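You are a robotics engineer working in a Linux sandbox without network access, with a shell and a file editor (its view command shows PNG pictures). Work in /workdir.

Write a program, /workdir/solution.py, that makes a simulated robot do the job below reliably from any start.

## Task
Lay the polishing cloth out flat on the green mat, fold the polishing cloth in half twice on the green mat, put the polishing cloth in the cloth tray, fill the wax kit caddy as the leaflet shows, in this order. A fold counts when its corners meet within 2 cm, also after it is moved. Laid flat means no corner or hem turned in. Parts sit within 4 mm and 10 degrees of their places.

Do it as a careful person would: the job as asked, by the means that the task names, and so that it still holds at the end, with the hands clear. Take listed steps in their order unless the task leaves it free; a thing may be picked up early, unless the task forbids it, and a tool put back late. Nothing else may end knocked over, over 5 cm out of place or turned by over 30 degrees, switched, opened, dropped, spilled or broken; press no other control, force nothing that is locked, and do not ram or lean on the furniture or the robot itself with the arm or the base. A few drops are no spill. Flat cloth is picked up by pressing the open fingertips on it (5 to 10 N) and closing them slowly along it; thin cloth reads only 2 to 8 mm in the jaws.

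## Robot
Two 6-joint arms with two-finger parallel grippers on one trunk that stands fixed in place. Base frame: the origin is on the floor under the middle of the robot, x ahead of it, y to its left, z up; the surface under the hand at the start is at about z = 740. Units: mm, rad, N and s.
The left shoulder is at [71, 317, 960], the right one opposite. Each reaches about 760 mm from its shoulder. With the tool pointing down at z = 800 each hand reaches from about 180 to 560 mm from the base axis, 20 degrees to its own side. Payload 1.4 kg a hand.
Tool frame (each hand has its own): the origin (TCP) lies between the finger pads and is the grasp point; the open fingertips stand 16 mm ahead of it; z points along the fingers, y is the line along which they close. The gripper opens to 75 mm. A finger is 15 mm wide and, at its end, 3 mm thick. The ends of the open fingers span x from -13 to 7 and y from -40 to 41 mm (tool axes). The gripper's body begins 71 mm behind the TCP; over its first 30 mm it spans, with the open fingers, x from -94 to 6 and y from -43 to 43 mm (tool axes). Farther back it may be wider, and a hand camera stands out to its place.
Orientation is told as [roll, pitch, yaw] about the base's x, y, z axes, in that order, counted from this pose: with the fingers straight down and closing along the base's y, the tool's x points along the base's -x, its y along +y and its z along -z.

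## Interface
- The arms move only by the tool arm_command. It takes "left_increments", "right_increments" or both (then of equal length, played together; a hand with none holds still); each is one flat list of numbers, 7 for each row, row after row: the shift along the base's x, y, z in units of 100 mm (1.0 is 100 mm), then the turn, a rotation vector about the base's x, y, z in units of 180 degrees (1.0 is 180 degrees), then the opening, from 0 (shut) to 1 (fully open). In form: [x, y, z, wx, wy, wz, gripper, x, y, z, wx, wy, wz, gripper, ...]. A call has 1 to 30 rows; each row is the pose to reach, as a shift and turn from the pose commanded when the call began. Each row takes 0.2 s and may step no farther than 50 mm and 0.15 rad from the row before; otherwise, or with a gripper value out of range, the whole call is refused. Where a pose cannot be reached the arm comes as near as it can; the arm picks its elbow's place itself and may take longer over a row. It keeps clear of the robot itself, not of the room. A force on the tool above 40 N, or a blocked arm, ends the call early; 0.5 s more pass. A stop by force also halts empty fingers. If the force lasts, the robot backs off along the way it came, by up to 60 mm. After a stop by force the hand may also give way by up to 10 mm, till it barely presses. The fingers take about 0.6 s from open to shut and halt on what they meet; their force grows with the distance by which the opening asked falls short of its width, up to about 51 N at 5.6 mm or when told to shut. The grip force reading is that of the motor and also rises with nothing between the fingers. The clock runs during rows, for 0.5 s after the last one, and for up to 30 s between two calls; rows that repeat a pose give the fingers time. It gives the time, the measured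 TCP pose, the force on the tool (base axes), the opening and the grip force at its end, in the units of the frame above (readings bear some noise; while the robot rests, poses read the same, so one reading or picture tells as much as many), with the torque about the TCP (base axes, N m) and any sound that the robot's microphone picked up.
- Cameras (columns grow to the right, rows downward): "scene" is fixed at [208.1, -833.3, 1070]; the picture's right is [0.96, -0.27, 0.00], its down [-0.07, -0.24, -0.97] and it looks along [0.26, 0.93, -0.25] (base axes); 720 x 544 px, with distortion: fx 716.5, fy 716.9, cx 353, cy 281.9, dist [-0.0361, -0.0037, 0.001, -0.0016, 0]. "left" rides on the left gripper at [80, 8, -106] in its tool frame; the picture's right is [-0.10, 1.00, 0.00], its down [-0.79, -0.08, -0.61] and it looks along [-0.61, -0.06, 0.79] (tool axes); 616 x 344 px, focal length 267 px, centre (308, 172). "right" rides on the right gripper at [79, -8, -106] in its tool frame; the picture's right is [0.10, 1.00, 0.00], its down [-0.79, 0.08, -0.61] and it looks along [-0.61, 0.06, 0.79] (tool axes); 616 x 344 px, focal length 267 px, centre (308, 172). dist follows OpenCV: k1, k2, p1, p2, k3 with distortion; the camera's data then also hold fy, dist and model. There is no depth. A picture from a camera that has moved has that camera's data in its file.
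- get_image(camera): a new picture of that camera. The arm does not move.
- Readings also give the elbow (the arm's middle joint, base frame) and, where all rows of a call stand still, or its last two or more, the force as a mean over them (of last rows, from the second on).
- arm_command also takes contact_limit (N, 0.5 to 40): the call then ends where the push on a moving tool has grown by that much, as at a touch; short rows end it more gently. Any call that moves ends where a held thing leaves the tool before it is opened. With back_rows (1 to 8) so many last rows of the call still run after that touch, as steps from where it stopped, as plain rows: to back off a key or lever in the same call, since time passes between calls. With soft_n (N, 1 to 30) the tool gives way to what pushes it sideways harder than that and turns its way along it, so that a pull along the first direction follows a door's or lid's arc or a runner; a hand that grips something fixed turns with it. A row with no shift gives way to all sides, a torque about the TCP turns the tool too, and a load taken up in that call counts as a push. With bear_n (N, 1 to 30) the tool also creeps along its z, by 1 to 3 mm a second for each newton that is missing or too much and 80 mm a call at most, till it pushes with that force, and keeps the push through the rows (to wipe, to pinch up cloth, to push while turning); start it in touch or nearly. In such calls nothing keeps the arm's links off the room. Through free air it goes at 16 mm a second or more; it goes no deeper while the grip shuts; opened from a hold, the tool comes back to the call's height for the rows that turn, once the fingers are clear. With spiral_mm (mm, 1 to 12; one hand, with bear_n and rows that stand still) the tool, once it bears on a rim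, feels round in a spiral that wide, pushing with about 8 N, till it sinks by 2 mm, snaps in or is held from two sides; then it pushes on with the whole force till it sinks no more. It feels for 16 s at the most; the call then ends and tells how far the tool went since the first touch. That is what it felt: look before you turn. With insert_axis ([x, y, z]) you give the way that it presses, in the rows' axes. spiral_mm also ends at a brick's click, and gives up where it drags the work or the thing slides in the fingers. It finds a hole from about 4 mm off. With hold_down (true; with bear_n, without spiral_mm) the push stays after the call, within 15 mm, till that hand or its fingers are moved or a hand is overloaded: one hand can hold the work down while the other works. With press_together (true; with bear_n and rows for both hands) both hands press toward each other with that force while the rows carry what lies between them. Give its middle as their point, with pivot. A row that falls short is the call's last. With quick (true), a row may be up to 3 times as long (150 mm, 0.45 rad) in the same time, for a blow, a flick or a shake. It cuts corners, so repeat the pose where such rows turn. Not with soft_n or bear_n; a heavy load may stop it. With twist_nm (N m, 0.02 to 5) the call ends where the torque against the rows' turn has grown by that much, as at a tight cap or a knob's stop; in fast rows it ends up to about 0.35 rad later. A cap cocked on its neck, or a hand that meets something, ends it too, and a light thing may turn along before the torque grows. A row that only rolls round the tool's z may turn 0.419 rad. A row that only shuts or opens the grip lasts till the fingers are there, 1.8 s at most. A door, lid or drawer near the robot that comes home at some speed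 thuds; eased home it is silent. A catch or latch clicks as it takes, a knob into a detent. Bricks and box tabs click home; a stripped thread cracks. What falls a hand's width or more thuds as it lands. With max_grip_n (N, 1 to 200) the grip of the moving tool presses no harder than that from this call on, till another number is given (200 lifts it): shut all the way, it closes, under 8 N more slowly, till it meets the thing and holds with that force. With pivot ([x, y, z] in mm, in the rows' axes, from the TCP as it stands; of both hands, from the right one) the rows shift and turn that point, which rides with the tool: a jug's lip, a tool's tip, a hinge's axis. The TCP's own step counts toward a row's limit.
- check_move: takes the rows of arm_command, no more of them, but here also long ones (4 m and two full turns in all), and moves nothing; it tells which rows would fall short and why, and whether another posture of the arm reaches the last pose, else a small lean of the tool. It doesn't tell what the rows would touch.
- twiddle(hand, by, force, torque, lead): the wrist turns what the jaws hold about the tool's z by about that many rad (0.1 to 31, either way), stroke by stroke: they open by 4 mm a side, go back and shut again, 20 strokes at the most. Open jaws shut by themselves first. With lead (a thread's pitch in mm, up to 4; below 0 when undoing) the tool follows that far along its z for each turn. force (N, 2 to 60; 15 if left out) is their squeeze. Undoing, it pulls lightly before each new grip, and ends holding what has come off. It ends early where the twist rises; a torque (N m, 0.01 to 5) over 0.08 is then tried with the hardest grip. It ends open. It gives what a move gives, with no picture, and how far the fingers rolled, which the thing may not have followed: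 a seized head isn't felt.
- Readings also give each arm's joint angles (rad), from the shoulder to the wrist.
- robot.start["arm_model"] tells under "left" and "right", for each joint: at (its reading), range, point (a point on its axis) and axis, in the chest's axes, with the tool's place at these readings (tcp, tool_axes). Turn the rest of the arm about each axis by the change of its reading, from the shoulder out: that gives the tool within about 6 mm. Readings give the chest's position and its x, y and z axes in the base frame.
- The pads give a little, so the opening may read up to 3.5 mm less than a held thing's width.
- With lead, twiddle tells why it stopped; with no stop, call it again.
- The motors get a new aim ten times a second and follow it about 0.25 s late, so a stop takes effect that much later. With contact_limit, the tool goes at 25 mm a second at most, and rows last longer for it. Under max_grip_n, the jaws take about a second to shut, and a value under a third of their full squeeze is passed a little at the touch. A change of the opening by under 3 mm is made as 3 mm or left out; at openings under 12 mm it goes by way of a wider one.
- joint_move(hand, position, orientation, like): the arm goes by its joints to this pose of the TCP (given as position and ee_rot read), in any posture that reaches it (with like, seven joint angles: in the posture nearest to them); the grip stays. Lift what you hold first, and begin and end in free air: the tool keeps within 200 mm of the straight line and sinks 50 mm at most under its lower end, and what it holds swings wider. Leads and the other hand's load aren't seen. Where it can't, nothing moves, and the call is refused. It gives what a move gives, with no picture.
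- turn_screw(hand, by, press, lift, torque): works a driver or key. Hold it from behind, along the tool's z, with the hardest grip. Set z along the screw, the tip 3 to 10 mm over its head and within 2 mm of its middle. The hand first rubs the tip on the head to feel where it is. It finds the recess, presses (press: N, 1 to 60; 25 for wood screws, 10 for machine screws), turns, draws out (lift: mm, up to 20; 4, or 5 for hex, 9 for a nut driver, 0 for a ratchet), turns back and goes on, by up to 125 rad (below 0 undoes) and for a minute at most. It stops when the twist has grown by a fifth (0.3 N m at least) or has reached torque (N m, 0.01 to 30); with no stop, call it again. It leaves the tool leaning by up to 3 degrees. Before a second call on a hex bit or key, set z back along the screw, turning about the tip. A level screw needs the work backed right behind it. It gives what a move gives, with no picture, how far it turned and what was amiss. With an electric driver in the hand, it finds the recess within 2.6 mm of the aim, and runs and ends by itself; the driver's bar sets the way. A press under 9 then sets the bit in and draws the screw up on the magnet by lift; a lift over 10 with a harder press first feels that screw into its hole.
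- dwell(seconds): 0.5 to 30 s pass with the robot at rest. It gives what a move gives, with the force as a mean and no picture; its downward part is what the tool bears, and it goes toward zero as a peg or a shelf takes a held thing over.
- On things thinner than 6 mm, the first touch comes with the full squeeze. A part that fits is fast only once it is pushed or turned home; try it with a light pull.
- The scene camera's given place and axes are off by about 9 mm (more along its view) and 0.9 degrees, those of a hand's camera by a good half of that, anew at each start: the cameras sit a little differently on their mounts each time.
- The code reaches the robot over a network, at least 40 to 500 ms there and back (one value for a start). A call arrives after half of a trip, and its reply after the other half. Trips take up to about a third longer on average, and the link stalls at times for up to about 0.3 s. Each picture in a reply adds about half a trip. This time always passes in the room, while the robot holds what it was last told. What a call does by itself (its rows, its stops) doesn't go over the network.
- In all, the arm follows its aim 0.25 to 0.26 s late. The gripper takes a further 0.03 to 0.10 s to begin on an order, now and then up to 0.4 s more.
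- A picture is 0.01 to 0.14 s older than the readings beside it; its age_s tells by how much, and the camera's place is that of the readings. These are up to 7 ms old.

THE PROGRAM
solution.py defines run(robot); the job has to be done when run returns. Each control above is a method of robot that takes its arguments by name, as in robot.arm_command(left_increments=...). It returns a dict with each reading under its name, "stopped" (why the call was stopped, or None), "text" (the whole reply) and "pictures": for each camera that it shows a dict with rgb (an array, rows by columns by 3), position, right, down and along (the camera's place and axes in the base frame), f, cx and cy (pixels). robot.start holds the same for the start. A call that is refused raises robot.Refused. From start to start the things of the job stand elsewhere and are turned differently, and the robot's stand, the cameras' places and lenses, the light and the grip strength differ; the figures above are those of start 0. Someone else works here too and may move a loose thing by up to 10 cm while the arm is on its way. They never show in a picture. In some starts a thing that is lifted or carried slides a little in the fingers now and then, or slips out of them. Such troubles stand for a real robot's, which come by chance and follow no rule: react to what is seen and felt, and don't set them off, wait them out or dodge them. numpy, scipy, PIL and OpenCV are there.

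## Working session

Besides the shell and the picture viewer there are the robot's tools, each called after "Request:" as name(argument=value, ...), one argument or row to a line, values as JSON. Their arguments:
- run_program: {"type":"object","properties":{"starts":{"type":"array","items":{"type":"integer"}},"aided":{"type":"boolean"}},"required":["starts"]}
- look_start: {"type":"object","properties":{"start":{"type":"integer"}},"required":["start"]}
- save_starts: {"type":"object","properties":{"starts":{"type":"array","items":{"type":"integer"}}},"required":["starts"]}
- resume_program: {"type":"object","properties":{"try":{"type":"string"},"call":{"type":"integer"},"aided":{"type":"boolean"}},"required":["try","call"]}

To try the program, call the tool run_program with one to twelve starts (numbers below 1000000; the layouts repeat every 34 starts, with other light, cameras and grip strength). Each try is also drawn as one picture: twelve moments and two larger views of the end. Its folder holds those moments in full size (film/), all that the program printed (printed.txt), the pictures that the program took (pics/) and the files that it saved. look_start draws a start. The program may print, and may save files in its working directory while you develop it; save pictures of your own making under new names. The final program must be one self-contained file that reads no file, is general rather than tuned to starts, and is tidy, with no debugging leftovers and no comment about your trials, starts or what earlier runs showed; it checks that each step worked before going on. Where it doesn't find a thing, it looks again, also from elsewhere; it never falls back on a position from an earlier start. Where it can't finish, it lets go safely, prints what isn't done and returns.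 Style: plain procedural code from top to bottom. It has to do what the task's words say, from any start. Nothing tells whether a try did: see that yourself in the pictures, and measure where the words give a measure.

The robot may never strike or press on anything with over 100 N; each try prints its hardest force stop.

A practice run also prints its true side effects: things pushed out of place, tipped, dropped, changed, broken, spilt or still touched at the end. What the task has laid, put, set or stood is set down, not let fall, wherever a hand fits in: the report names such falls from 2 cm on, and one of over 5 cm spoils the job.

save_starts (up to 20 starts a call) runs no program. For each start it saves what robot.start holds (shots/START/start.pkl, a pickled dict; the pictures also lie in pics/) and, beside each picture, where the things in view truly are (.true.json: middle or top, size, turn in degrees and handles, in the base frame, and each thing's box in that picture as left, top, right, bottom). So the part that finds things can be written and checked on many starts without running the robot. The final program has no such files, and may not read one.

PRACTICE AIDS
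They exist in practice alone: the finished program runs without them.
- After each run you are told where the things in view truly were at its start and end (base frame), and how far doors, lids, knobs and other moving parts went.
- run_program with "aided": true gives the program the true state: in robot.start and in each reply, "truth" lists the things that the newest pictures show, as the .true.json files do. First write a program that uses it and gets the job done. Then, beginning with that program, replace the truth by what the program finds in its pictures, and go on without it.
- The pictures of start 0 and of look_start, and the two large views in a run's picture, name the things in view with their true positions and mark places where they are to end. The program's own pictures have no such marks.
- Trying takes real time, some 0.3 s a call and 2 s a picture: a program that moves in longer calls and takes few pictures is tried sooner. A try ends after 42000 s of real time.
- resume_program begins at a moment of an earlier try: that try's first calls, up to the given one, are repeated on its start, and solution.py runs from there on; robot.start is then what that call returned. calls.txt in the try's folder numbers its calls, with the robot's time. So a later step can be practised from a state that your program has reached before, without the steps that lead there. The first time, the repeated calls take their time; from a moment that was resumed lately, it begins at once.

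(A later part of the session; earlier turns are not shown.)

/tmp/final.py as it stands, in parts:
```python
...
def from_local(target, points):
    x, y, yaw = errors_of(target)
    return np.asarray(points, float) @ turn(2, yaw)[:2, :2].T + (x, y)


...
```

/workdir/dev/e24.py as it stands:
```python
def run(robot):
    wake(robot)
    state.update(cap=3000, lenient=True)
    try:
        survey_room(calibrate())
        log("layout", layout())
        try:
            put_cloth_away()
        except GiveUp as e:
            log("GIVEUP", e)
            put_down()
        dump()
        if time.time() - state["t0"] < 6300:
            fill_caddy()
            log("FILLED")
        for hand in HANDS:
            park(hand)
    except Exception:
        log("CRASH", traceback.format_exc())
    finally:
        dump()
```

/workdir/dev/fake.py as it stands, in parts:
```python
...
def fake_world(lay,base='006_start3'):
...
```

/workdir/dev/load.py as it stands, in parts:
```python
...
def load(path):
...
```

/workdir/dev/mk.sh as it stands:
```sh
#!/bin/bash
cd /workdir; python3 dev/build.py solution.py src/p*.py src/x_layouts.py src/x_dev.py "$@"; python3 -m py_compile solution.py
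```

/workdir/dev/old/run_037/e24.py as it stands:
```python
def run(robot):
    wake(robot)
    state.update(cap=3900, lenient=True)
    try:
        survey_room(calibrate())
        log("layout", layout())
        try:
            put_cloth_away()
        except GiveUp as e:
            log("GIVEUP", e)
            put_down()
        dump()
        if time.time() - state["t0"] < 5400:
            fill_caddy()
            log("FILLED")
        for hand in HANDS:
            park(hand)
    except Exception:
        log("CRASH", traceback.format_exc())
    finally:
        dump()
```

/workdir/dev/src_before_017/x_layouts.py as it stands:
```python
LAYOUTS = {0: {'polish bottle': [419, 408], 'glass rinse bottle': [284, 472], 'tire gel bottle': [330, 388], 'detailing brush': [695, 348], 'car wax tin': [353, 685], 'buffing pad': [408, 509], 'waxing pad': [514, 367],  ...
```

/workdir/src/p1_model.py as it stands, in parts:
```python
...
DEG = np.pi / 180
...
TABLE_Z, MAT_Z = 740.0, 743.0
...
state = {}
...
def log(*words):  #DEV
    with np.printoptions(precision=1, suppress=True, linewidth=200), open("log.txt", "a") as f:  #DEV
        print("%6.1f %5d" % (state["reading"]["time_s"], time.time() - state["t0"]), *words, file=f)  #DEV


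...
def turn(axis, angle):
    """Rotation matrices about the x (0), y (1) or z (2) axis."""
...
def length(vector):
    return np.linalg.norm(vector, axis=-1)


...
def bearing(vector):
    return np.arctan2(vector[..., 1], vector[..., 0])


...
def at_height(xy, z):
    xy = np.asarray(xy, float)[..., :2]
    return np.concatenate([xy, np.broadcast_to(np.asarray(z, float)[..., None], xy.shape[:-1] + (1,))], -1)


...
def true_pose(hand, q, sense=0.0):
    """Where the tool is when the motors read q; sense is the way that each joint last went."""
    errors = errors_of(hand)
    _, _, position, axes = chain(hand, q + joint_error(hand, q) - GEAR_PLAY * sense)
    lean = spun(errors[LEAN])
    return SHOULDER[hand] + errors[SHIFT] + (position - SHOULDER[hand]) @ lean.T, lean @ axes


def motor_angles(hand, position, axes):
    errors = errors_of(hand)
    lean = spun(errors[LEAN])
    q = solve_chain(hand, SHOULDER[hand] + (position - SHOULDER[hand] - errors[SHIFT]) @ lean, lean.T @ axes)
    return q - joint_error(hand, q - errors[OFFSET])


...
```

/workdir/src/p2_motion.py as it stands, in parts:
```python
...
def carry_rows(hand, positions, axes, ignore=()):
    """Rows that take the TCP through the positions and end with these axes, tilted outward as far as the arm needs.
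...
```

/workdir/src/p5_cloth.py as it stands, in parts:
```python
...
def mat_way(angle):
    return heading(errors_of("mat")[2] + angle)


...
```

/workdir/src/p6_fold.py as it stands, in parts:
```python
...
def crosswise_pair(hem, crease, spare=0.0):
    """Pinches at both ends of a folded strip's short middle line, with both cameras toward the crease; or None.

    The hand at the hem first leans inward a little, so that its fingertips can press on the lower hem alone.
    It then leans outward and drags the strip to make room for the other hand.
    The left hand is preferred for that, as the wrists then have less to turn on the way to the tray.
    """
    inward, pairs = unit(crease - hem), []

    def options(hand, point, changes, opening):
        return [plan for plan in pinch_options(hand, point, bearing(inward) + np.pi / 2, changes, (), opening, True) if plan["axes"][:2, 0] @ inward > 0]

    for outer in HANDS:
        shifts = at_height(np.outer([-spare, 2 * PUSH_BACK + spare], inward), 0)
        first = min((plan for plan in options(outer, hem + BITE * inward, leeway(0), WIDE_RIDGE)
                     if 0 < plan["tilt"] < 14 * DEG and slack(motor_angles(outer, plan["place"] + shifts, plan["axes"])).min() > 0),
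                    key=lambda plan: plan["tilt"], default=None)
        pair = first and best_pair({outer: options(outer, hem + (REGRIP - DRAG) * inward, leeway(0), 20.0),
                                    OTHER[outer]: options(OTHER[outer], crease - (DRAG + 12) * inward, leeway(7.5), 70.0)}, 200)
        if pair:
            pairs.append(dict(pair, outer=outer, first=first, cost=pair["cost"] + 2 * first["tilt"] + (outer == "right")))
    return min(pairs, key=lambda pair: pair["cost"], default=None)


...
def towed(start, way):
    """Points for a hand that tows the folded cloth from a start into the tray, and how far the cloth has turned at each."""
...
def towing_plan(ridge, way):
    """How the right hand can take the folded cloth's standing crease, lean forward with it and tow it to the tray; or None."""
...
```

```bash
cd /workdir/dev; time ONLY=far,fold1,fold2,stow timeout 560 python3 t8.py 1 12 28 8 14 26 4 27 2>&1 | cut -c1-520
```

```text
1 [ 490. -200.] ['plan 15s'] sim 182 cpu 52  [ACT brush,[[-155.0,159.0],[-155.0,-159.0]],,[(-45,0),(0,0)]] V3 [ACT strip,4.7] [ACT fold,0.6,[-76.7,18.3],154.0] TWl29/dev62 V2 [ACT fold2,right,3.0,[(l,-7,326,40),(r,0,334,-20),(f,0,334,4)]] [ACT lay2,3.2,[-95.1,-60.1],-135.0] TWr22/dev42 V2 [ACT even,0.0,50.0,-1.0,69.5] [ACT iron,[70.9,0.1],None] [ACT stow,31,-64.5] TWr35/dev59 V2
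12 [ 440. -150.] ['plan 6s'] sim 210 cpu 34  [ACT brush,[[81.0,159.0],[81.0,-159.0]],,[(-14,24),(60,0)]] V2 [ACT strip,1.8] [ACT fold,0.6,[0.0,66.7],-116.0] TWr36/dev34 V2 [ACT fold2,left,1.3,[(l,0,63,-32),(r,0,63,36),(f,0,63,4)]] [ACT lay2,2.5,[25.1,9.9],-45.0] TWl8/dev32 V2 [ACT even,28.0,50.0,0.1,-56.1] [ACT iron,[-35.1,176.1],(-30,0)] [ACT stow,34,-100.9] V2
28 [ 440. -150.] ['plan 12s'] sim 223 cpu 54  [ACT brush,[[81.0,159.0],[81.0,-159.0]],,[(-149,-28),(60,0)]] V2 [ACT strip,2.9] [ACT fold,0.3,[-9.8,26.9],140.0] TWl43/dev52 V3 [ACT fold2,right,2.4,[(l,0,319,40),(r,0,319,-24),(f,0,319,4)]] [ACT lay2,2.5,[-60.1,-60.1],-135.0] TWr10/dev42 V2 [ACT even,0.0,50.0,-1.0,63.4] [ACT iron,[105.9,0.1],(-45,40)] [ACT stow,31,-70.6] TWr40/dev42 V2
8 [ 490. -100.] ['plan 7s'] sim 216 cpu 34  [ACT brush,[[81.0,159.0],[81.0,-159.0]],,[(-14,28),(119,-8)]] V3 [ACT strip,2.6] [ACT fold,0.7,[-15.0,66.7],-116.0] TWr40/dev49 GAP12 V3 [ACT fold2,left,1.5,[(l,0,64,-24),(r,0,64,40),(f,0,64,4)]] [ACT lay2,1.7,[25.1,9.9],-45.0] TWl6/dev34 [ACT even,36.0,50.0,0.4,-56.4] [ACT iron,[-35.2,176.1],(-30,0)] [ACT stow,25,-100.8] V2
14 [ 490. -100.] ['plan 11s'] sim 216 cpu 30  [ACT brush,[[81.0,159.0],[81.0,-159.0]],,[(-14,28),(119,-8)]] V3 [ACT strip,3.1] [ACT fold,0.9,[-40.0,33.3],-116.0] TWr40/dev49 V2 [ACT fold2,left,1.3,[(l,0,64,-28),(r,0,64,40),(f,0,64,4)]] [ACT lay2,1.6,[25.1,9.9],-45.0] TWl11/dev37 [ACT even,36.0,50.0,0.4,-56.4] [ACT iron,[-35.1,176.1],(-30,0)] [ACT stow,25,-100.8] V2
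26 [440. -50.] ['plan 7s'] sim 211 cpu 28  [ACT brush,[[81.0,159.0],[81.0,-159.0]],,[(14,20),(90,0)]] V2 [ACT strip,1.6] [ACT fold,0.6,[0.0,-33.3],-116.0] TWr43/dev42 V2 [ACT fold2,left,1.3,[(l,0,64,-32),(r,0,64,36),(f,0,64,4)]] [ACT lay2,1.1,[25.1,-25.1],-45.0] V2 [ACT even,28.0,50.0,0.5,-56.5] [ACT iron,[-35.1,141.1],(-30,0)] [ACT stow,25,-101.3] V2
4 [ 390. -100.] ['plan 9s'] sim 209 cpu 35  [ACT brush,[[93.0,159.0],[93.0,-159.0]],,[(-119,0),(14,0)]] V3 [ACT strip,1.6] [ACT fold,0.4,[0.0,0.0],-128.0] TWl25/dev25 V2 [ACT fold2,left,1.2,[(l,0,51,-32),(r,0,51,36),(f,0,51,4)]] [ACT lay2,0.8,[25.1,-25.1],-45.0] V2 [ACT even,20.0,50.0,0.3,-56.4] [ACT iron,[-35.2,141.1],(-45,0)] [ACT stow,31,-101.5] V2
27 [490.   0.] ['plan 6s'] sim 211 cpu 19  [ACT brush,[[81.0,159.0],[81.0,-159.0]],,[(0,24),(135,-12)]] V2 [ACT strip,2.1] [ACT fold,0.6,[-15.0,0.0],-116.0] TWr46/dev59 V2 [ACT fold2,left,1.2,[(l,0,63,-32),(r,0,63,36),(f,0,63,4)]] [ACT lay2,1.4,[25.1,-25.1],-45.0] TWl16/dev34 V2 [ACT even,36.0,50.0,0.5,-56.7] [ACT iron,[-35.1,141.0],(-14,0)] [ACT stow,25,-101.1] V2
real	2m31.121s
user	4m41.532s
sys	0m1.292s
```

```bash
cd /workdir; python3 - <<'E'
import re,glob,numpy as np
for f in sorted(glob.glob('runs/03[78]_start*/log.txt')):
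    L=open(f).read().splitlines()
    for i,l in enumerate(L):
        if ' ACT fold ' in l:
            m=re.search(r'\[\s*(\S+)\s+(\S+)\s*\] (\S+)',l); place=np.array([float(m[1]),float(m[2].rstrip(']'))]); a=np.radians(float(m[3])); way=np.array([np.cos(a),np.sin(a)])
            sh=[x for x in L[i:i+40] if 'shifts' in x][:1]
            t=next((x for x in L[i:] if 'TRUTH survey' in x),None)
            if not t: continue
            c=np.array(eval(re.search(r'(\[\[.*\]\])',t)[1]))[:,:2]; d=c.mean(0)-(place-75*way)
            print(f[5:18],place,int(np.degrees(a)),'along %.0f aside %.0f'%(d@way,d@[-way[1],way[0]]),sh[0][13:100] if sh else '')
E
grep -E "ACT (fold2|lay2|even|stow|iron)|TRUTH (held|taken|drawn|tray|lifted)|RING|FOLDED|DONE" runs/037_start28/log.txt | sed -E 's/sides.*spread/spread/' | cut -c1-170 | tail -16; sed -n '/^def laying_stops/,/^def brush/p' src/p5_cloth.py
```

```text
037_start11/l [ -9.3 -27.1] -140 along 3 aside -7 shifts [0.0, 0.0, 0.0, 0.0, 0.0, 0.0, 0.0]
037_start15/l [ 37.1 -18.2] -154 along 3 aside -3 shifts [0.0, 0.0, 0.0, 0.0, 0.0, 0.0, 0.0]
037_start19/l [  1.3 -33.6] -116 along 0 aside -3 shifts [0.0, 0.0, 0.0, 0.0, 0.0, 0.0, 0.0]
037_start2/lo [ 37.1 -18.5] -153 along 0 aside -1 shifts [0.0, 0.0, 0.0, 0.0, 0.0, 0.0, 0.0]
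037_start20/l [ 0.8 65.2] 116 along -2 aside 7 shifts [0.0, 0.0, 0.0, 0.0, 0.0, 0.0, 0.0]
037_start22/l [-52.1 -18.9] -154 along -2 aside -1 shifts [0.0, 0.0, 0.0, 0.0, 0.0, 0.0, 0.0]
037_start26/l [ 0.5 -0.2] 128 along 3 aside 7 shifts [0.0, 0.0, 0.0, 0.0, 0.0, 0.0, 0.0]
037_start28/l [-10.1  26.4] 139 along 1 aside 6 shifts [0.0, 0.0, 0.0, 0.0, 0.0, 0.0, 0.0]
037_start32/l [-9.9 26.5] 139 along 0 aside 7 shifts [0.0, 0.0, 0.0, 0.0, 0.0, 0.0, 0.0]
038_start136/ [  0.8 -33.4] -116 along 1 aside -3 shifts [0, 0, 0, 0, 0, 0, 0]
038_start137/ [-60.2  66.3] -115 along 5 aside -7 shifts [0, 0, 0, 0, 0, 0, 0]
038_start137/ [-60.2  66.1] -115 along 11 aside -6 shifts [0, 0, 0, 0, 0, 0, 0]
038_start142/ [ 25.8 -26.4] -139 along 1 aside -5 shifts [0, 0, 0, 0, 0, 0, 0]
038_start147/ [ -9.8 -27.5] -140 along 0 aside -6 shifts [0, 0, 0, 0, 0, 0, 0]
038_start148/ [ 0.6 32.8] -115 along 3 aside -1 shifts [0, 0, 0, 0, 0, 0, 0]
038_start148/ [ 0.7 32.6] -115 along 6 aside -3 shifts [0, 0, 0, 0, 0, 0, 0]
038_start162/ [ 0.5 -0.3] -115 along -30 aside 95 shifts [0, 0, 0, 0, 0, 0, 0]
038_start162/ [ 0.6 -0.3] -115 along -4 aside 6 shifts [0, 0, 0, 0, 0, 0, 0]
038_start163/ [-14.3   0.6] -116 along -3 aside 2 shifts [0, 0, 0, 0, 0, 0, 0]
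038_start165/ [-40.5  33.3] -115 along -1 aside -3 shifts [0, 0, 0, 0, 0, 0, 0]
038_start169/ [ 0.3 -0.1] -116 along -2 aside 2 shifts [0, 0, 0, 0, 0, 0, 0]
 431.2  2527 ACT fold2 right 1.3160079842684962 [('l', 0, 320, 40), ('r', 0, 320, -24), ('f', 0, 320, 4)]
 493.7  2996 ACT lay2 2.3071914242703753 [-25.1 -25.1] -135.03015557732974
 542.3  3430 TRUTH held [[140, 49, 1], [125, 74, 8], [149, 58, 3], [144, 54, 2]] open 0.25 top 41.0 spread 30.0
 552.7  3521 DONE fold_crosswise True
 560.8  3542 FOLDED 192.3 x 150.8 share 0.247
 564.6  3550 ACT even -20.0 40.0 -0.06895120108998007 55.84035322381434
 575.5  3620 TRUTH taken [[136, 43, 1], [125, 56, 9], [145, 41, 4], [141, 43, 2]] open 0.25 top 28.0 spread 25.5
 581.4  3680 TRUTH drawn [[124, 22, 1], [110, 34, 8], [131, 19, 4], [130, 22, 2]] open 0.26 top 31.0 spread 26.1
 596.9  3763 TRUTH taken [[124, 22, 1], [111, 34, 8], [131, 19, 4], [130, 22, 2]] open 0.26 top 28.0 spread 25.3
 596.9  3763 ACT stow 31 -78.56880412074484
 601.9  3803 TRUTH lifted [[43, -60, 1], [28, -50, 7], [50, -59, 4], [48, -58, 2]] open 0.16 top 140.0 spread 24.0
 612.9  3901 TRUTH held [[15, -254, 12], [12, -261, 2], [21, -246, 8], [16, -249, 11]] open 0.18 top 48.0 spread 18.5
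 622.4  4011 DONE stow True
 626.6  4022 TRUTH tray [[23, -256, 12], [20, -262, 2], [29, -248, 2], [24, -251, 11]] open 0.19 top 39.0 spread 16.6
 626.6  4022 RING 0.90 [  52.2 -354.3] [50.8 -0.5]
 626.6  4022 FOLDED 177.8 x 153.5 share 0.171
def laying_stops(ends, axes, way, hang, drag, finish=((45, 30), (9, 26), (0, 5))):
    """The hands' points for laying a hanging cloth down along a way, shifted where reach and room demand.

    The lower hem touches down while gliding, so that it trails and does not roll under.
    """
    stops = []
    shifts = []  #DEV
    for behind, height in ((hang + drag, hang + 35), (hang + drag, hang + 10), (hang + drag / 2, hang - 13),
                           (hang / 2 + drag / 2, hang / 2 + 10), *finish):
        points = {hand: at_height(end - behind * way, MAT_Z + TIP_AHEAD + height) for hand, end in ends.items()}
        beyond = np.maximum(to_local("mat", np.array(list(points.values()))).max(0) - MAT_HALF - 5, 0)
        points = {hand: point - turn(2, errors_of("mat")[2]) @ at_height(beyond, 0) for hand, point in points.items()}
        along = within_reach(points, axes, way, 240)
        aside = along != 0 and within_reach(points, axes, across(way), 40 if along is None else min(abs(along), 40))
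        shift = aside * across(way) if aside else (along or 0) * way
        stops.append({hand: point + at_height(shift, 0) for hand, point in points.items()})
        shifts.append(1000 + aside if aside else along or 0)  #DEV
    log("shifts", shifts)  #DEV
    return stops


def lift_and_lay(stops, axes):
    """Lift the pinched cloth till it hangs free and lay it down through the stops. Tells whether it is still held."""
    top = stops[0]
    rise = {hand: at_height(0.6 * goal_pose(hand)[0] + 0.4 * top[hand], 0.3 * goal_pose(hand)[0][2] + 0.7 * top[hand][2]) for hand in top}
    carry({hand: [rise[hand], top[hand]] for hand in top}, 30, axes)
    state.get("detail", 0) and cloth_truth("hanging")  #DEV
    laid = carry({hand: [stop[hand] for stop in stops[1:]] for hand in top}, 22, axes)
    cloth_truth("held")  #DEV
    for hand in list(top) * state.get("detail", 0):  #DEV
        look(hand)["tag"] = "held"  #DEV
    return laid and holds()


def brush(points, shifts):
```

```bash
cd /workdir/dev; sed -n '/^def leaning/,/^def parted/p' ../src/p2_motion.py; cat > t49.py <<'E'
# orientation at the end of the tow
from fake import *
for lay,p,deg in ((1,(-95,-60),-135),(28,(-60,-60),-135),(12,(25,10),-45),(1,(-60,-30),-120),(1,(-95,-60),-105)):
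    fake_world(lay); S.log=lambda *w:None
    way=mat_way(deg*DEG); ridge=from_local('mat',p)
    P=towing_plan(ridge,way); plan=P['leaning']
    points,turning=towed(plan['place'][:2],way); axes=turn(2,turning)@plan['axes']
    state['goal']['right']=motor_angles('right',plan['place'],plan['axes'])
    run=np.r_[0,np.cumsum(length(np.diff(points,axis=0)))]; pts=at_height(points,MAT_Z+np.minimum(np.minimum(36+1.3*run,96),31+1.1*(run[-1]-run)))
    out=[]
    for a,b in ((0,22),(22,40)):
        r=carry_rows('right',pts[a:b],axes[b-1],('tray',)); state['goal']['right']=r[-1]; A=true_pose('right',r[-1])[1]
        f=lambda A:(int(bearing(A[:2,1])/DEG),int(np.arcsin(A[2,1])/DEG),int(np.arcsin(A[2,0])/DEG))
        out.append(('want',f(axes[b-1]),'got',f(A),'spin',int(r[-1][5]/DEG)))
    print(lay,p,deg,'tilt',int(P['upright']['tilt']/DEG),'lean',int(P['lean']/DEG),'there %.2f'%P['there'],out,points[-1].round())
E
python3 t49.py
```

```text
def leaning(hand, position, axes):
    """Tilt, side tilt and spin of the tool, counted from the way that the arm reaches; the spin within the wrist's range."""
    rest = turn(2, -bearing(position - SHOULDER[hand])) @ axes @ TOOL_DOWN
    return np.stack([-np.arctan2(rest[..., 0, 2], rest[..., 2, 2]), -np.arcsin(rest[..., 1, 2]),
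                     np.clip(np.arctan2(rest[..., 1, 0], rest[..., 1, 1]), -MOST_SPIN, MOST_SPIN)], -1)


def tilted_postures(hand, positions, leanings, ignore=()):
    """For each position the postures with that leaning and any further tilt, and what each of them costs."""
    tilt, side, spin = leanings.T[..., None]
    options = motor_angles(hand, positions[:, None], tool_turn(bearing(positions - SHOULDER[hand])[:, None], tilt + EXTRA_TILTS, side, spin))
    usable = (slack(options) > 0) & (np.abs(tilt + EXTRA_TILTS) < 40 * DEG + (positions[:, 2:] - MAT_Z - 20) / 200)
    gap = np.zeros(usable.shape)
    gap[usable] = clearance(hand, options[usable], 10.0, ("arm", *ignore))
    return options, np.where(gap > 0, EXTRA_TILTS ** 2 + (np.maximum(20 - gap, 0) / 10) ** 2, np.inf)


def carry_rows(hand, positions, axes, ignore=()):
    """Rows that take the TCP through the positions and end with these axes, tilted outward as far as the arm needs.

    A position that cannot be held is drawn toward the middle of the arm's range.
    """
    leanings = np.linspace(leaning(hand, *goal_pose(hand)), leaning(hand, positions[-1], axes), len(positions) + 1)[1:]
    options, cost = tilted_postures(hand, positions, leanings, ignore)
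    for _ in range(20):
        beyond = ~np.isfinite(cost.min(1))
        if not beyond.any():
            break
        log("BEYOND", hand, positions[beyond].round().tolist())  #DEV
        easy = SHOULDER[hand] + at_height(380 * unit((positions - SHOULDER[hand])[:, :2]), -60)
        positions = positions + 8 * beyond[:, None] * unit(easy - positions)
        options[beyond], cost[beyond] = tilted_postures(hand, positions[beyond], leanings[beyond], ignore)
    else:
        raise GiveUp("the %s hand cannot carry the cloth that way" % hand)
    cost[-1] *= 20
    jump = 16 * (EXTRA_TILTS[:, None] - EXTRA_TILTS) ** 2
    total, came_from = 16 * EXTRA_TILTS ** 2 + cost[0], []
    for row_cost in cost[1:]:
        came_from.append(np.argmin(total + jump, 1))
        total = np.min(total + jump, 1) + row_cost
    chosen = [int(np.argmin(total))]
    for links in came_from[::-1]:
        chosen.append(links[chosen[-1]])
    return options[np.arange(len(positions)), chosen[::-1]]


def parted(paths, ignore):
1 (-95, -60) -135 tilt 0 lean 50 there -1.00 [('want', (83, 50, 0), 'got', (83, 50, 0), 'spin', 32), ('want', (115, 50, 0), 'got', (126, -5, -25), 'spin', 68)] [ 525. -629.]
28 (-60, -60) -135 tilt 0 lean 50 there -1.00 [('want', (79, 50, 0), 'got', (79, 50, 0), 'spin', 24), ('want', (108, 50, 0), 'got', (122, 12, -23), 'spin', 65)] [ 466. -583.]
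12 (25, 10) -45 tilt 28 lean 50 there 0.10 [('want', (102, 50, -17), 'got', (102, 50, -17), 'spin', 12), ('want', (80, 50, -17), 'got', (80, 50, -17), 'spin', 31)] [ 426. -586.]
1 (-60, -30) -120 tilt 0 lean 50 there -1.00 [('want', (86, 49, 0), 'got', (86, 50, 0), 'spin', 31), ('want', (106, 49, 0), 'got', (120, -3, -31), 'spin', 64)] [ 514. -634.]
1 (-95, -60) -105 tilt 0 lean 50 there -1.00 [('want', (96, 50, 0), 'got', (105, 45, -9), 'spin', 45), ('want', (113, 50, 0), 'got', (124, -5, -26), 'spin', 67)] [ 522. -630.]
```

```bash
cd /workdir; sed -i 's/+ 2 \* first\["tilt"\] + (outer == "right")/+ 2 * first["tilt"] + 2.5 * (outer == "right")/' src/p6_fold.py; dev/mk.sh dev/e24.py; cd dev; time ONLY=fold1,fold2,stow timeout 560 python3 t8.py 1 28 20 21 29 30 32 33 2>&1 | cut -c1-460; python3 -c "
from load import *
print(LAYOUTS[28]); print(LAYOUTS[1])"
```

```text
1 [ 490. -200.] ['plan 18s'] sim 157 cpu 56  [ACT strip,6.2] [ACT fold,0.6,[-76.7,18.3],154.0] TWl29/dev62 V2 [ACT fold2,right,4.5,[(l,-7,326,40),(r,0,334,-20),(f,0,334,4)]] [ACT lay2,3.2,[-95.1,-60.1],-135.0] TWr22/dev42 V2 [ACT even,0.0,50.0,-1.0,69.5] [ACT iron,[70.9,0.1],None] [ACT stow,31,-64.5] TWr35/dev59 V2
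28 [ 440. -150.] ['plan 22s'] sim 180 cpu 52  [ACT strip,4.2] [ACT fold,0.4,[-40.0,33.3],-116.0] TWr36/dev34 V2 [ACT fold2,left,2.2,[(l,0,63,-24),(r,0,63,40),(f,0,63,4)]] [ACT lay2,1.4,[25.1,9.9],-45.0] sh[0,0,0,0,10,0,0] BEYOND TWl12/dev27 GAP14 V2 [ACT even,28.0,50.0,0.1,-56.2] [ACT iron,[-35.1,176.1],(-30,0)] [ACT stow,34,-101.0] V2
20 [ 490. -100.] ['plan 7s'] sim 181 cpu 34  [ACT strip,2.6] [ACT fold,0.5,[-15.0,66.7],-116.0] TWr40/dev49 V3 [ACT fold2,left,1.6,[(l,0,63,-24),(r,0,63,40),(f,0,63,4)]] [ACT lay2,1.7,[25.1,9.9],-45.0] TWl9/dev34 [ACT even,36.0,50.0,0.4,-56.2] [ACT iron,[-35.2,176.1],(-30,0)] [ACT stow,25,-100.7] V2
21 [ 490. -100.] ['plan 7s'] sim 181 cpu 33  [ACT strip,2.6] [ACT fold,0.4,[-15.0,66.7],-116.0] TWr40/dev49 V3 [ACT fold2,left,1.5,[(l,0,63,-24),(r,0,63,40),(f,0,63,4)]] [ACT lay2,1.7,[25.1,9.9],-45.0] TWl6/dev34 [ACT even,36.0,50.0,0.4,-56.4] [ACT iron,[-35.2,176.1],(-30,0)] [ACT stow,25,-100.8] V2
29 [ 490. -100.] ['plan 11s'] sim 180 cpu 29  [ACT strip,3.2] [ACT fold,0.5,[-40.0,33.3],-116.0] TWr40/dev49 V2 [ACT fold2,left,1.3,[(l,0,63,-28),(r,0,63,40),(f,0,63,4)]] [ACT lay2,2.6,[25.1,9.9],-45.0] TWl11/dev37 [ACT even,36.0,50.0,0.4,-56.4] [ACT iron,[-35.1,176.1],(-30,0)] [ACT stow,25,-100.8] V2
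30 [ 490. -100.] ['plan 7s'] sim 182 cpu 34  [ACT strip,2.6] [ACT fold,0.6,[-15.0,66.7],-116.0] TWr40/dev49 V3 [ACT fold2,left,1.5,[(l,0,64,-24),(r,0,64,40),(f,0,64,4)]] [ACT lay2,1.7,[25.1,9.9],-45.0] TWl6/dev34 [ACT even,36.0,50.0,0.4,-56.4] [ACT iron,[-35.2,176.1],(-30,0)] [ACT stow,25,-100.8] V2
32 [ 390. -100.] ['plan 9s'] sim 169 cpu 35  [ACT strip,1.6] [ACT fold,0.4,[0.0,0.0],-128.0] TWl25/dev25 V2 [ACT fold2,left,1.2,[(l,0,51,-32),(r,0,51,36),(f,0,51,4)]] [ACT lay2,0.8,[25.1,-25.1],-45.0] V2 [ACT even,20.0,50.0,0.3,-56.5] [ACT iron,[-35.2,141.1],(-45,0)] [ACT stow,31,-101.6] V2
33 [ 390. -100.] ['plan 10s'] sim 169 cpu 35  [ACT strip,1.6] [ACT fold,0.4,[0.0,0.0],-128.0] TWl25/dev25 V2 [ACT fold2,left,1.2,[(l,0,51,-32),(r,0,51,36),(f,0,51,4)]] [ACT lay2,0.8,[25.1,-25.1],-45.0] V2 [ACT even,20.0,50.0,0.3,-56.5] [ACT iron,[-35.2,141.1],(-45,0)] [ACT stow,31,-101.6] V2
{'polish bottle': [396, 166], 'glass rinse bottle': [327, 278], 'tire gel bottle': [486, 89], 'detailing brush': [741, 52], 'car wax tin': [318, 189], 'buffing pad': [406, 325], 'waxing pad': [418, 408], 'wax kit caddy': [541, 253], 'cloth tray': [440, -505], 'caddy yaw': -87.0}
{'polish bottle': [457, 300], 'glass rinse bottle': [369, 351], 'tire gel bottle': [722, 157], 'detailing brush': [722, 75], 'car wax tin': [411, 77], 'buffing pad': [435, 218], 'waxing pad': [362, 187], 'wax kit caddy': [592, 177], 'cloth tray': [490, -555], 'caddy yaw': -96.0}
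real	2m39.871s
user	5m3.569s
sys	0m1.818s
```

```bash
cd /workdir; python3 -c "
import json,glob
f=sorted(glob.glob('shots/5/pics/*scene*.true.json'))[0]
d=json.load(open(f))
for t in (d if isinstance(d,list) else d.get('things',d)): print(json.dumps(t)[:330])
"; cat dev/e21.py; sed -n '/^def let_go(/,/^def mat_way/p' src/p5_cloth.py; sed -n '/^def travel/,$p' src/p2_motion.py
```

```text
{"name": "polishing cloth", "centre": [392.0, 108.0, 764.0], "corners": [[292.0, 107.0, 749.0], [351.0, 0.0, 761.0], [485.0, 132.0, 750.0], [398.0, 207.0, 760.0]], "top_z": 806.0, "own_corners": [[403.0, 176.0, 746.0], [485.0, 132.0, 750.0], [333.0, 54.0, 744.0], [378.0, 186.0, 746.0]], "lies_open": 0.26, "box": [312, 283, 376, 
{"name": "green mat", "top": [390.0, 100.0, 743.0], "size": [420.0, 360.0], "yaw": -90.0}
{"name": "tray", "top": [390.0, -255.0, 744.0], "size": [220.0, 250.0], "yaw": -90.0}
{"name": "wax kit caddy", "centre": [490.0, 491.0, 755.0], "size": [230.0, 132.0, 30.0], "yaw": -90.0, "tilt": 0, "foot_top_z": [740.0, 770.0], "box": [279, 234, 354, 273]}
{"name": "polish bottle", "centre": [371.0, 427.0, 797.0], "size": [42.0, 42.0, 115.0], "yaw": -96.0, "tilt": 0, "foot_top_z": [740.0, 855.0]}
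{"name": "glass rinse bottle", "centre": [369.0, 361.0, 795.0], "size": [38.0, 38.0, 110.0], "yaw": 114.0, "tilt": 0, "foot_top_z": [740.0, 850.0]}
{"name": "tire gel bottle", "centre": [314.0, 484.0, 790.0], "size": [34.0, 34.0, 100.0], "yaw": -84.0, "tilt": 0, "foot_top_z": [740.0, 840.0], "box": [252, 234, 266, 264]}
{"name": "detailing brush", "centre": [652.0, 375.0, 806.0], "size": [26.0, 26.0, 125.0], "yaw": -98.0, "tilt": 0, "foot_top_z": [744.0, 869.0], "box": [379, 215, 389, 251]}
{"name": "car wax tin", "centre": [276.0, 388.0, 763.0], "size": [56.0, 56.0, 46.0], "yaw": 148.0, "tilt": 0, "foot_top_z": [740.0, 786.0], "box": [249, 263, 271, 287]}
{"name": "buffing pad", "centre": [371.0, 590.0, 767.0], "size": [46.0, 46.0, 55.0], "yaw": 158.0, "tilt": 0, "foot_top_z": [740.0, 795.0], "box": [262, 234, 273, 255]}
{"name": "waxing pad", "centre": [286.0, 560.0, 767.0], "size": [46.0, 46.0, 55.0], "yaw": -135.0, "tilt": 0, "foot_top_z": [740.0, 795.0], "box": [233, 242, 249, 264]}
{"name": "cloth tray", "centre": [390.0, -255.0, 754.0], "size": [226.0, 256.0, 28.0], "yaw": -90.0, "tilt": 0, "foot_top_z": [740.0, 768.0], "box": [350, 338, 514, 432]}
def run(robot):
    wake(robot)
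    try:
        views = calibrate()
        state["fixtures"]["heap"] = (at_height(errors_of("mat"), 775), np.eye(3), np.array([110, 130, 35.0]))
        survey_room(views)
        for name, part in state["parts"].items():
            log("FOUND", name, part["foot"][:2] - from_true(LAYOUTS[layout()][name]))
        fill_caddy()
        park("left")
    except GiveUp as e:
        log("GIVEUP", e)
        print(e)
    except Exception:
        import traceback
        log("CRASH", traceback.format_exc())
    finally:
        dump()
def let_go(hands=HANDS, opening=40.0, ignore=()):
    """Open those of the hands that hold the cloth and draw them up."""
    hands = [hand for hand in hands if hand in state["holding"]]
    if not hands:
        return
    if any(state["grip"][hand] < opening for hand in hands):
        play({}, {hand: opening * np.array([0.3, 0.6, 1]) for hand in hands})
    for hand in hands * state.get("detail", 0):  #DEV
        look(hand)["tag"] = "opened"  #DEV
    carry({hand: [goal_pose(hand)[0] + 75 * UP] for hand in hands}, 20, ignore=ignore)
    for hand in hands:
        del state["holding"][hand]


def put_down():
    """Lower any cloth that the hands still hold onto the mat, and let go."""
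    places = {hand: goal_pose(hand)[0] for hand in state["holding"] if state["grip"][hand] == 0}
    if any(place[2] > MAT_Z + 60 for place in places.values()):
        spots = {hand: from_local("mat", np.clip(to_local("mat", place), 40 - MAT_HALF, MAT_HALF - 40)) for hand, place in places.items()}
        carry({hand: [at_height(spot, places[hand][2]), at_height(spot, MAT_Z + 35)] for hand, spot in spots.items()}, 30)
    let_go()


def mat_way(angle):
def travel(hand, end, grip=None, ignore=(), step=42.0, load=None):
    """Go to a posture through free air. Tells whether the arm got there."""
    opening = state["grip"][hand] if grip is None else grip
    for _ in range(2):
        rows = route(hand, end, max(opening, jaw_width(hand)), ignore, step, load)
        if rows is not None and play({hand: rows}, {hand: opening}):
            return True
        if OTHER[hand] not in state["holding"]:
            park(OTHER[hand])
    return False


def park(hand):
    """Fold an arm away, high up on its own side."""
    sign = 1 if hand == "left" else -1
    q = np.array([sign * 0.75, -0.15, 1.65, 1.35, 0.0, 0.0])
    if np.abs(state["goal"][hand] - q).max() > 0.05:
        rows = route(hand, q, jaw_width(hand))
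        if rows is not None:
            play({hand: rows})
```

```bash
cd /workdir; ls; ls src; wc -l src/p*.py; cat src/p9_job.py
```

```text
__pycache__
dev
pics
runs
shots
solution.py
src
start0
view
p1_model.py
p2_motion.py
p3_sight.py
p4_cloth_sight.py
p5_cloth.py
p6_fold.py
p7_kit_sight.py
p8_kit.py
p9_job.py
x_dev.py
x_layouts.py
x_resume.py
   255 src/p1_model.py
   414 src/p2_motion.py
   358 src/p3_sight.py
   159 src/p4_cloth_sight.py
   502 src/p5_cloth.py
   415 src/p6_fold.py
   418 src/p7_kit_sight.py
   370 src/p8_kit.py
    82 src/p9_job.py
  2973 total
# ---------------------------------------------------------------- the job

PATIENCE = 3000.0  # After so many seconds the cloth is not begun on again.


def attempt(step, *arguments):
    """Run a step on the cloth and leave the cloth lying, whatever comes of it. Gives the step's result, or None."""
    try:
        result = step(*arguments)
    except (GiveUp, ValueError, IndexError):
        log("TROUBLE", traceback.format_exc())  #DEV
        result = None
    put_down()
    log("DONE", step.__name__, bool(result))  #DEV
    return result


def smoothed():
    """Pull a nearly flat cloth taut, and again while that helps. Gives its outline and tips."""
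    (outline, tips), least = survey_cloth(), 0.75
    for _ in range(4):
        share = share_of(outline)
        if share < least or lies_flat(outline, 5) or not attempt(pull_taut, outline):
            break
        (outline, tips), least = survey_cloth(), min(share + 0.03, 0.94)
    return outline, tips


def lay_flat():
    """Open up the cloth till it lies flat on the mat. Gives its outline."""
    for _ in range(12):
        outline, tips = smoothed()
        if lies_flat(outline, 20):
            log("FLAT")  #DEV
            return outline
        if state["reading"]["time_s"] > PATIENCE:
            break
        if time.time() - state["t0"] > state.get("cap", 1e9):  #DEV
            break  #DEV
        attempt(open_up, outline, tips)
    raise GiveUp("the cloth could not be laid flat")


def put_cloth_away():
    """Lay the cloth flat, fold it twice and put it in the tray. Where a step comes out badly, begin again."""
    place, way = strip_place()
    for _ in range(8):
        if not attempt(fold_lengthwise, lay_flat(), place, way):
            continue
        outline = survey_cloth()[0]
        crease = is_folded(outline, *STRIP) and attempt(fold_crosswise, outline, way)
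        if not (crease and is_folded(survey_cloth()[0], *PACKET)):
            continue
        survey_tray()
        if attempt(stow, *crease) and lies_in_tray():
            log("STOWED")  #DEV
            return
    raise GiveUp("the cloth could not be folded and put in the tray")


def let_go_of_all():
    """Set down what the hands hold, where they are, and draw them clear."""
    put_down()
    if state["load"]:
        place = goal_pose("left")[0]
        slide("left", at_height(place, TABLE_Z + 40), step=5, contact_limit=10)
        release_part(state["carried"], place, goal_pose("left")[1])


def run(robot):
    wake(robot)
    left_to_do = ["lay the cloth flat, fold it twice and put it in the tray", "fill the caddy"]
    try:
        survey_room(calibrate())
        put_cloth_away()
        left_to_do.pop(0)
        fill_caddy()
    except GiveUp as trouble:
        print("Stopped, as %s. Not done: %s." % (trouble, "; ".join(left_to_do)))
        let_go_of_all()
    for hand in HANDS:
        park(hand)
```

```bash
cd /workdir; cat dev/mk.sh; cat dev/build.py; cat dev/e24.py; cat dev/e21.py; cat /tmp/ed.py
```

```text
#!/bin/bash
cd /workdir; python3 dev/build.py solution.py src/p*.py src/x_layouts.py src/x_dev.py "$@"; python3 -m py_compile solution.py
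import sys,re
# usage: build.py out part1 part2 ... [--final]
args=[a for a in sys.argv[1:] if not a.startswith('--')]
text=''.join(open(f).read() for f in args[1:])
if '--final' in sys.argv:
    text=''.join(l for l in text.splitlines(True) if not l.rstrip().endswith('#DEV'))
    text=re.sub(r'\n{4,}','\n\n\n',text)
open(args[0],'w').write(text)
def run(robot):
    wake(robot)
    state.update(cap=3000, lenient=True)
    try:
        survey_room(calibrate())
        log("layout", layout())
        try:
            put_cloth_away()
        except GiveUp as e:
            log("GIVEUP", e)
            put_down()
        dump()
        if time.time() - state["t0"] < 6300:
            fill_caddy()
            log("FILLED")
        for hand in HANDS:
            park(hand)
    except Exception:
        log("CRASH", traceback.format_exc())
    finally:
        dump()
def run(robot):
    wake(robot)
    try:
        views = calibrate()
        state["fixtures"]["heap"] = (at_height(errors_of("mat"), 775), np.eye(3), np.array([110, 130, 35.0]))
        survey_room(views)
        for name, part in state["parts"].items():
            log("FOUND", name, part["foot"][:2] - from_true(LAYOUTS[layout()][name]))
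        fill_caddy()
        park("left")
    except GiveUp as e:
        log("GIVEUP", e)
        print(e)
    except Exception:
        import traceback
        log("CRASH", traceback.format_exc())
    finally:
        dump()
def sub(path, old, new, count=1):
    s=open(path).read(); assert old in s, (path, old[:70]); open(path,'w').write(s.replace(old,new,count))
def cut(path, start, end, new):
    s=open(path).read(); i=s.index(start); j=len(s) if end is None else s.index(end,i+1); open(path,'w').write(s[:i]+new+s[j:])
P1,P2,P3,P4,P5,P6,P7,P8,P9=['/workdir/src/'+n for n in ('p1_model.py','p2_motion.py','p3_sight.py','p4_cloth_sight.py','p5_cloth.py','p6_fold.py','p7_kit_sight.py','p8_kit.py','p9_job.py')]
```

```bash
cd /workdir; sed -n 1,140p src/p2_motion.py
```

```text
# ---------------------------------------------------------------- clearance

def hand_points(opening):
    """Points on the fingers, the gripper's body and the camera's stick, in the tool frame."""
    points = []
    for z, back, thick in FINGER_PROFILE:
        for x, side in itertools.product(np.linspace(6, back, 2 + int(6 - back) // 22), (-1, 1)):
            points += [(x, side * opening / 2, z), (x, side * (opening / 2 + thick * (1 - (6 - x) / 170)), z)]
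    points += itertools.product((-94, -69, -44, -19, 6), (-47, -24, 0, 24, 47), (-71, -98))
    points += [(x, 0, -112) for x in (20, 40, 60)]
    points += itertools.product((70, 100), (-19, 0, 19), (-96, -126))
    return np.array(points, float)


def arm_balls(hand, q):
    """Centres and radii of balls that cover the wrist, the motor that stands out ahead of it, and the two long links."""
    places, hinges, _, axes = chain(hand, q + errors_of(hand)[OFFSET])
    shoulder, elbow, knuckle, wrist = (places[..., k, :] for k in (1, 2, 3, 4))
    centres = [wrist + axes[..., 2] * 40, wrist, wrist + hinges[..., 4, :] * 62, (wrist + knuckle) / 2, knuckle]
    centres += [elbow + (knuckle - elbow) * k / 4 for k in range(4)] + [(shoulder + elbow) / 2]
    return np.stack(centres, -2) + errors_of(hand)[SHIFT], np.array([36, 52, 42, 52, 42, 45, 40, 40, 40, 45.0])


def box_distance(points, box):
    centre, axes, half = box
    beyond = np.abs((points - centre) @ axes) - half
    return length(np.maximum(beyond, 0)) + np.minimum(beyond.max(-1), 0)


def post_distance(out, up):
    """Distance from a cylinder for points that lie so far beyond its side and beyond its end."""
    return np.hypot(np.maximum(out, 0), np.maximum(up, 0)) + np.minimum(np.maximum(out, up), 0)


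def wall_distance(points, box):
    """Distance from points to the thin wall of a box that is open at the top."""
    centre, axes, half = box
    return post_distance(np.abs(box_distance(points, (centre, axes, (half - 2) * (1, 1, 99)))) - 2, points[..., 2] - centre[2] - half[2])


def part_distance(points, name, foot, axis):
    height = (points - foot) @ axis
    out = length(points - foot - height[..., None] * axis)
    return np.min([post_distance(out - radius, np.maximum(height - high, -height)) for radius, _, high, _ in KIT[name]["bands"]], 0)


def trunk_distance(points):
    """Distance from points, as the robot reads them, to the zone round its trunk that it will not enter."""
    chest = box_distance(points, (np.array([-20.0, 0, 875]), np.eye(3), np.array([150.0, 400, 45])))
    waist = box_distance(points, (np.array([0.0, 0, 760]), np.eye(3), np.array([155.0, 405, 95]))) - 13
    shoulders = post_distance(np.hypot(points[..., 0] - 60, np.abs(points[..., 1]) - 300) - 62, points[..., 2] - 995)
    return np.min([chest, waist, shoulders, length(points[..., :2] - (-40, 0)) - 60], 0)


def room_distance(points, ignore=()):
    """Distance from points to the nearest thing that stands on the table."""
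    nearest = np.full(points.shape[:-1], 999.0)
    for name, box in state["fixtures"].items():
        if name not in ignore:
            nearest = np.minimum(nearest, wall_distance(points, box) if name == "tray" else box_distance(points, box))
    for name, part in state["parts"].items():
        if name not in ignore:
            wary = state["margin"] + 4 * (name == BRUSH and name in state["seated"])
            nearest = np.minimum(nearest, part_distance(points, name, part["foot"], part["axis"]) - wary)
    return nearest


def clearance(hand, q, opening, ignore=(), other=None):
    """Least gap between an arm at q and the room, the trunk or the other arm; the fingertips may touch the table."""
    model = hand_points(opening)
    points, read = (position[..., None, :] + model @ np.swapaxes(axes, -1, -2) for position, axes in (true_pose(hand, q), chain(hand, q)[2:]))
    centres, radii = arm_balls(hand, q)
    gap = np.min([room_distance(points, ignore).min(-1), trunk_distance(read).min(-1), points[..., model[:, 2] < -30, 2].min(-1) - TABLE_Z,
                  (np.minimum(room_distance(centres, ignore), trunk_distance(centres)) - radii)[..., :-1].min(-1)], 0)
    if "arm" not in ignore:
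        other = state["goal"][OTHER[hand]] if other is None else other
        gap = np.minimum(gap, arms_gap(hand, q, other))
    return np.nan_to_num(gap, nan=-99.0)


def padded_balls(hand, q):
    """Centres and radii of balls that cover an arm and its hand, with the margin that the robot keeps by itself."""
    pairs = np.array([[0, 12, -2, 22], [-15, 18, -30, 30], [-48, 20, -56, 34], [-10, 20, -58, 32], [-72, 22, -85, 38], [-22, 22, -85, 38]], float)
    hand_balls = np.vstack([pairs, pairs * (1, -1, 1, 1), [[45, 0, -112, 23], [86, 0, -112, 36]]])
    centres, radii = arm_balls(hand, q)
    position, axes = true_pose(hand, q)
    return (np.concatenate([centres, position[..., None, :] + hand_balls[:, :3] @ np.swapaxes(axes, -1, -2)], -2),
            np.r_[radii + (12, 12, 15, 12, 22, 24, 22, 22, 22, 18), hand_balls[:, 3]])


def arms_gap(hand, q, other):
    """Least gap between this arm at q and the other one at its angles."""
    (mine, my_radii), (theirs, their_radii) = padded_balls(hand, q), padded_balls(OTHER[hand], other)
    squares = np.sum(mine ** 2, -1)[..., :, None] + np.sum(theirs ** 2, -1)[..., None, :] - 2 * mine @ np.swapaxes(theirs, -1, -2)
    return (np.sqrt(np.abs(squares)) - my_radii[:, None] - their_radii).min((-1, -2))


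# ---------------------------------------------------------------- motion

def goal_pose(hand):
    return true_pose(hand, state["goal"][hand])


def straight(first, second, count):
    """Poses on the line from one pose to another, without the first."""
    share = np.arange(1, count + 1)[:, None] / count
    return first[0] + share * (second[0] - first[0]), spun(share * turn_between(first[1], second[1])) @ first[1]


def line_rows(hand, start, position, axes, step):
    """Rows on a straight line, as far as the arm reaches."""
    first = true_pose(hand, start)
    count = max(length(position - first[0]) / step, length(turn_between(first[1], axes)) / min(0.12, step / 120))
    rows = motor_angles(hand, *straight(first, (position, axes), int(np.ceil(count + 1e-6))))
    reached = np.cumprod(~np.isnan(rows).any(1)) > 0
    return rows[reached] if reached.any() else start[None]


def joint_rows(hand, start, end, step):
    shares = np.linspace(0, 1, 41)
    effort = np.r_[0, np.cumsum(row_effort(hand, start + shares[:, None] * (end - start), step, 0.12) + 1e-9)]
    shares = np.interp(np.linspace(0, effort[-1], int(np.ceil(effort[-1])) + 1)[1:], effort, shares)
    return start + shares[:, None] * (end - start)


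def play(paths, grips=None, rest=0, push=0.0, drags=None, **options):
    """Run rows of motor angles, for one hand or both. Tells whether all were carried out.

    The fingertips press down with push, and sideways with their hand's drag times as much.
    """
    grips, drags = grips or {}, drags or {}
    count = rest + max([len(rows) for rows in paths.values()] + [np.size(grip) for grip in grips.values()])
    tracks, pieces = {}, np.ones(count, int)
    for hand in set(paths) | set(grips):
        rows, grip = np.reshape(paths.get(hand, state["goal"][hand]), (-1, 6)), np.atleast_1d(grips.get(hand, state["grip"][hand]))
        if np.isnan(rows).any():
            raise GiveUp("a pose is out of reach")
        aims = motor_aims(hand, prolonged(rows, count), np.outer(prolonged(np.atleast_1d(push), count), np.r_[drags.get(hand, (0, 0)), -1]))
        tracks[hand] = aims, prolonged(grip, count)
        fine = row_effort(hand, between(aims, np.arange(4 * count + 1) / 4), 46.0, 0.138).reshape(count, 4)
```

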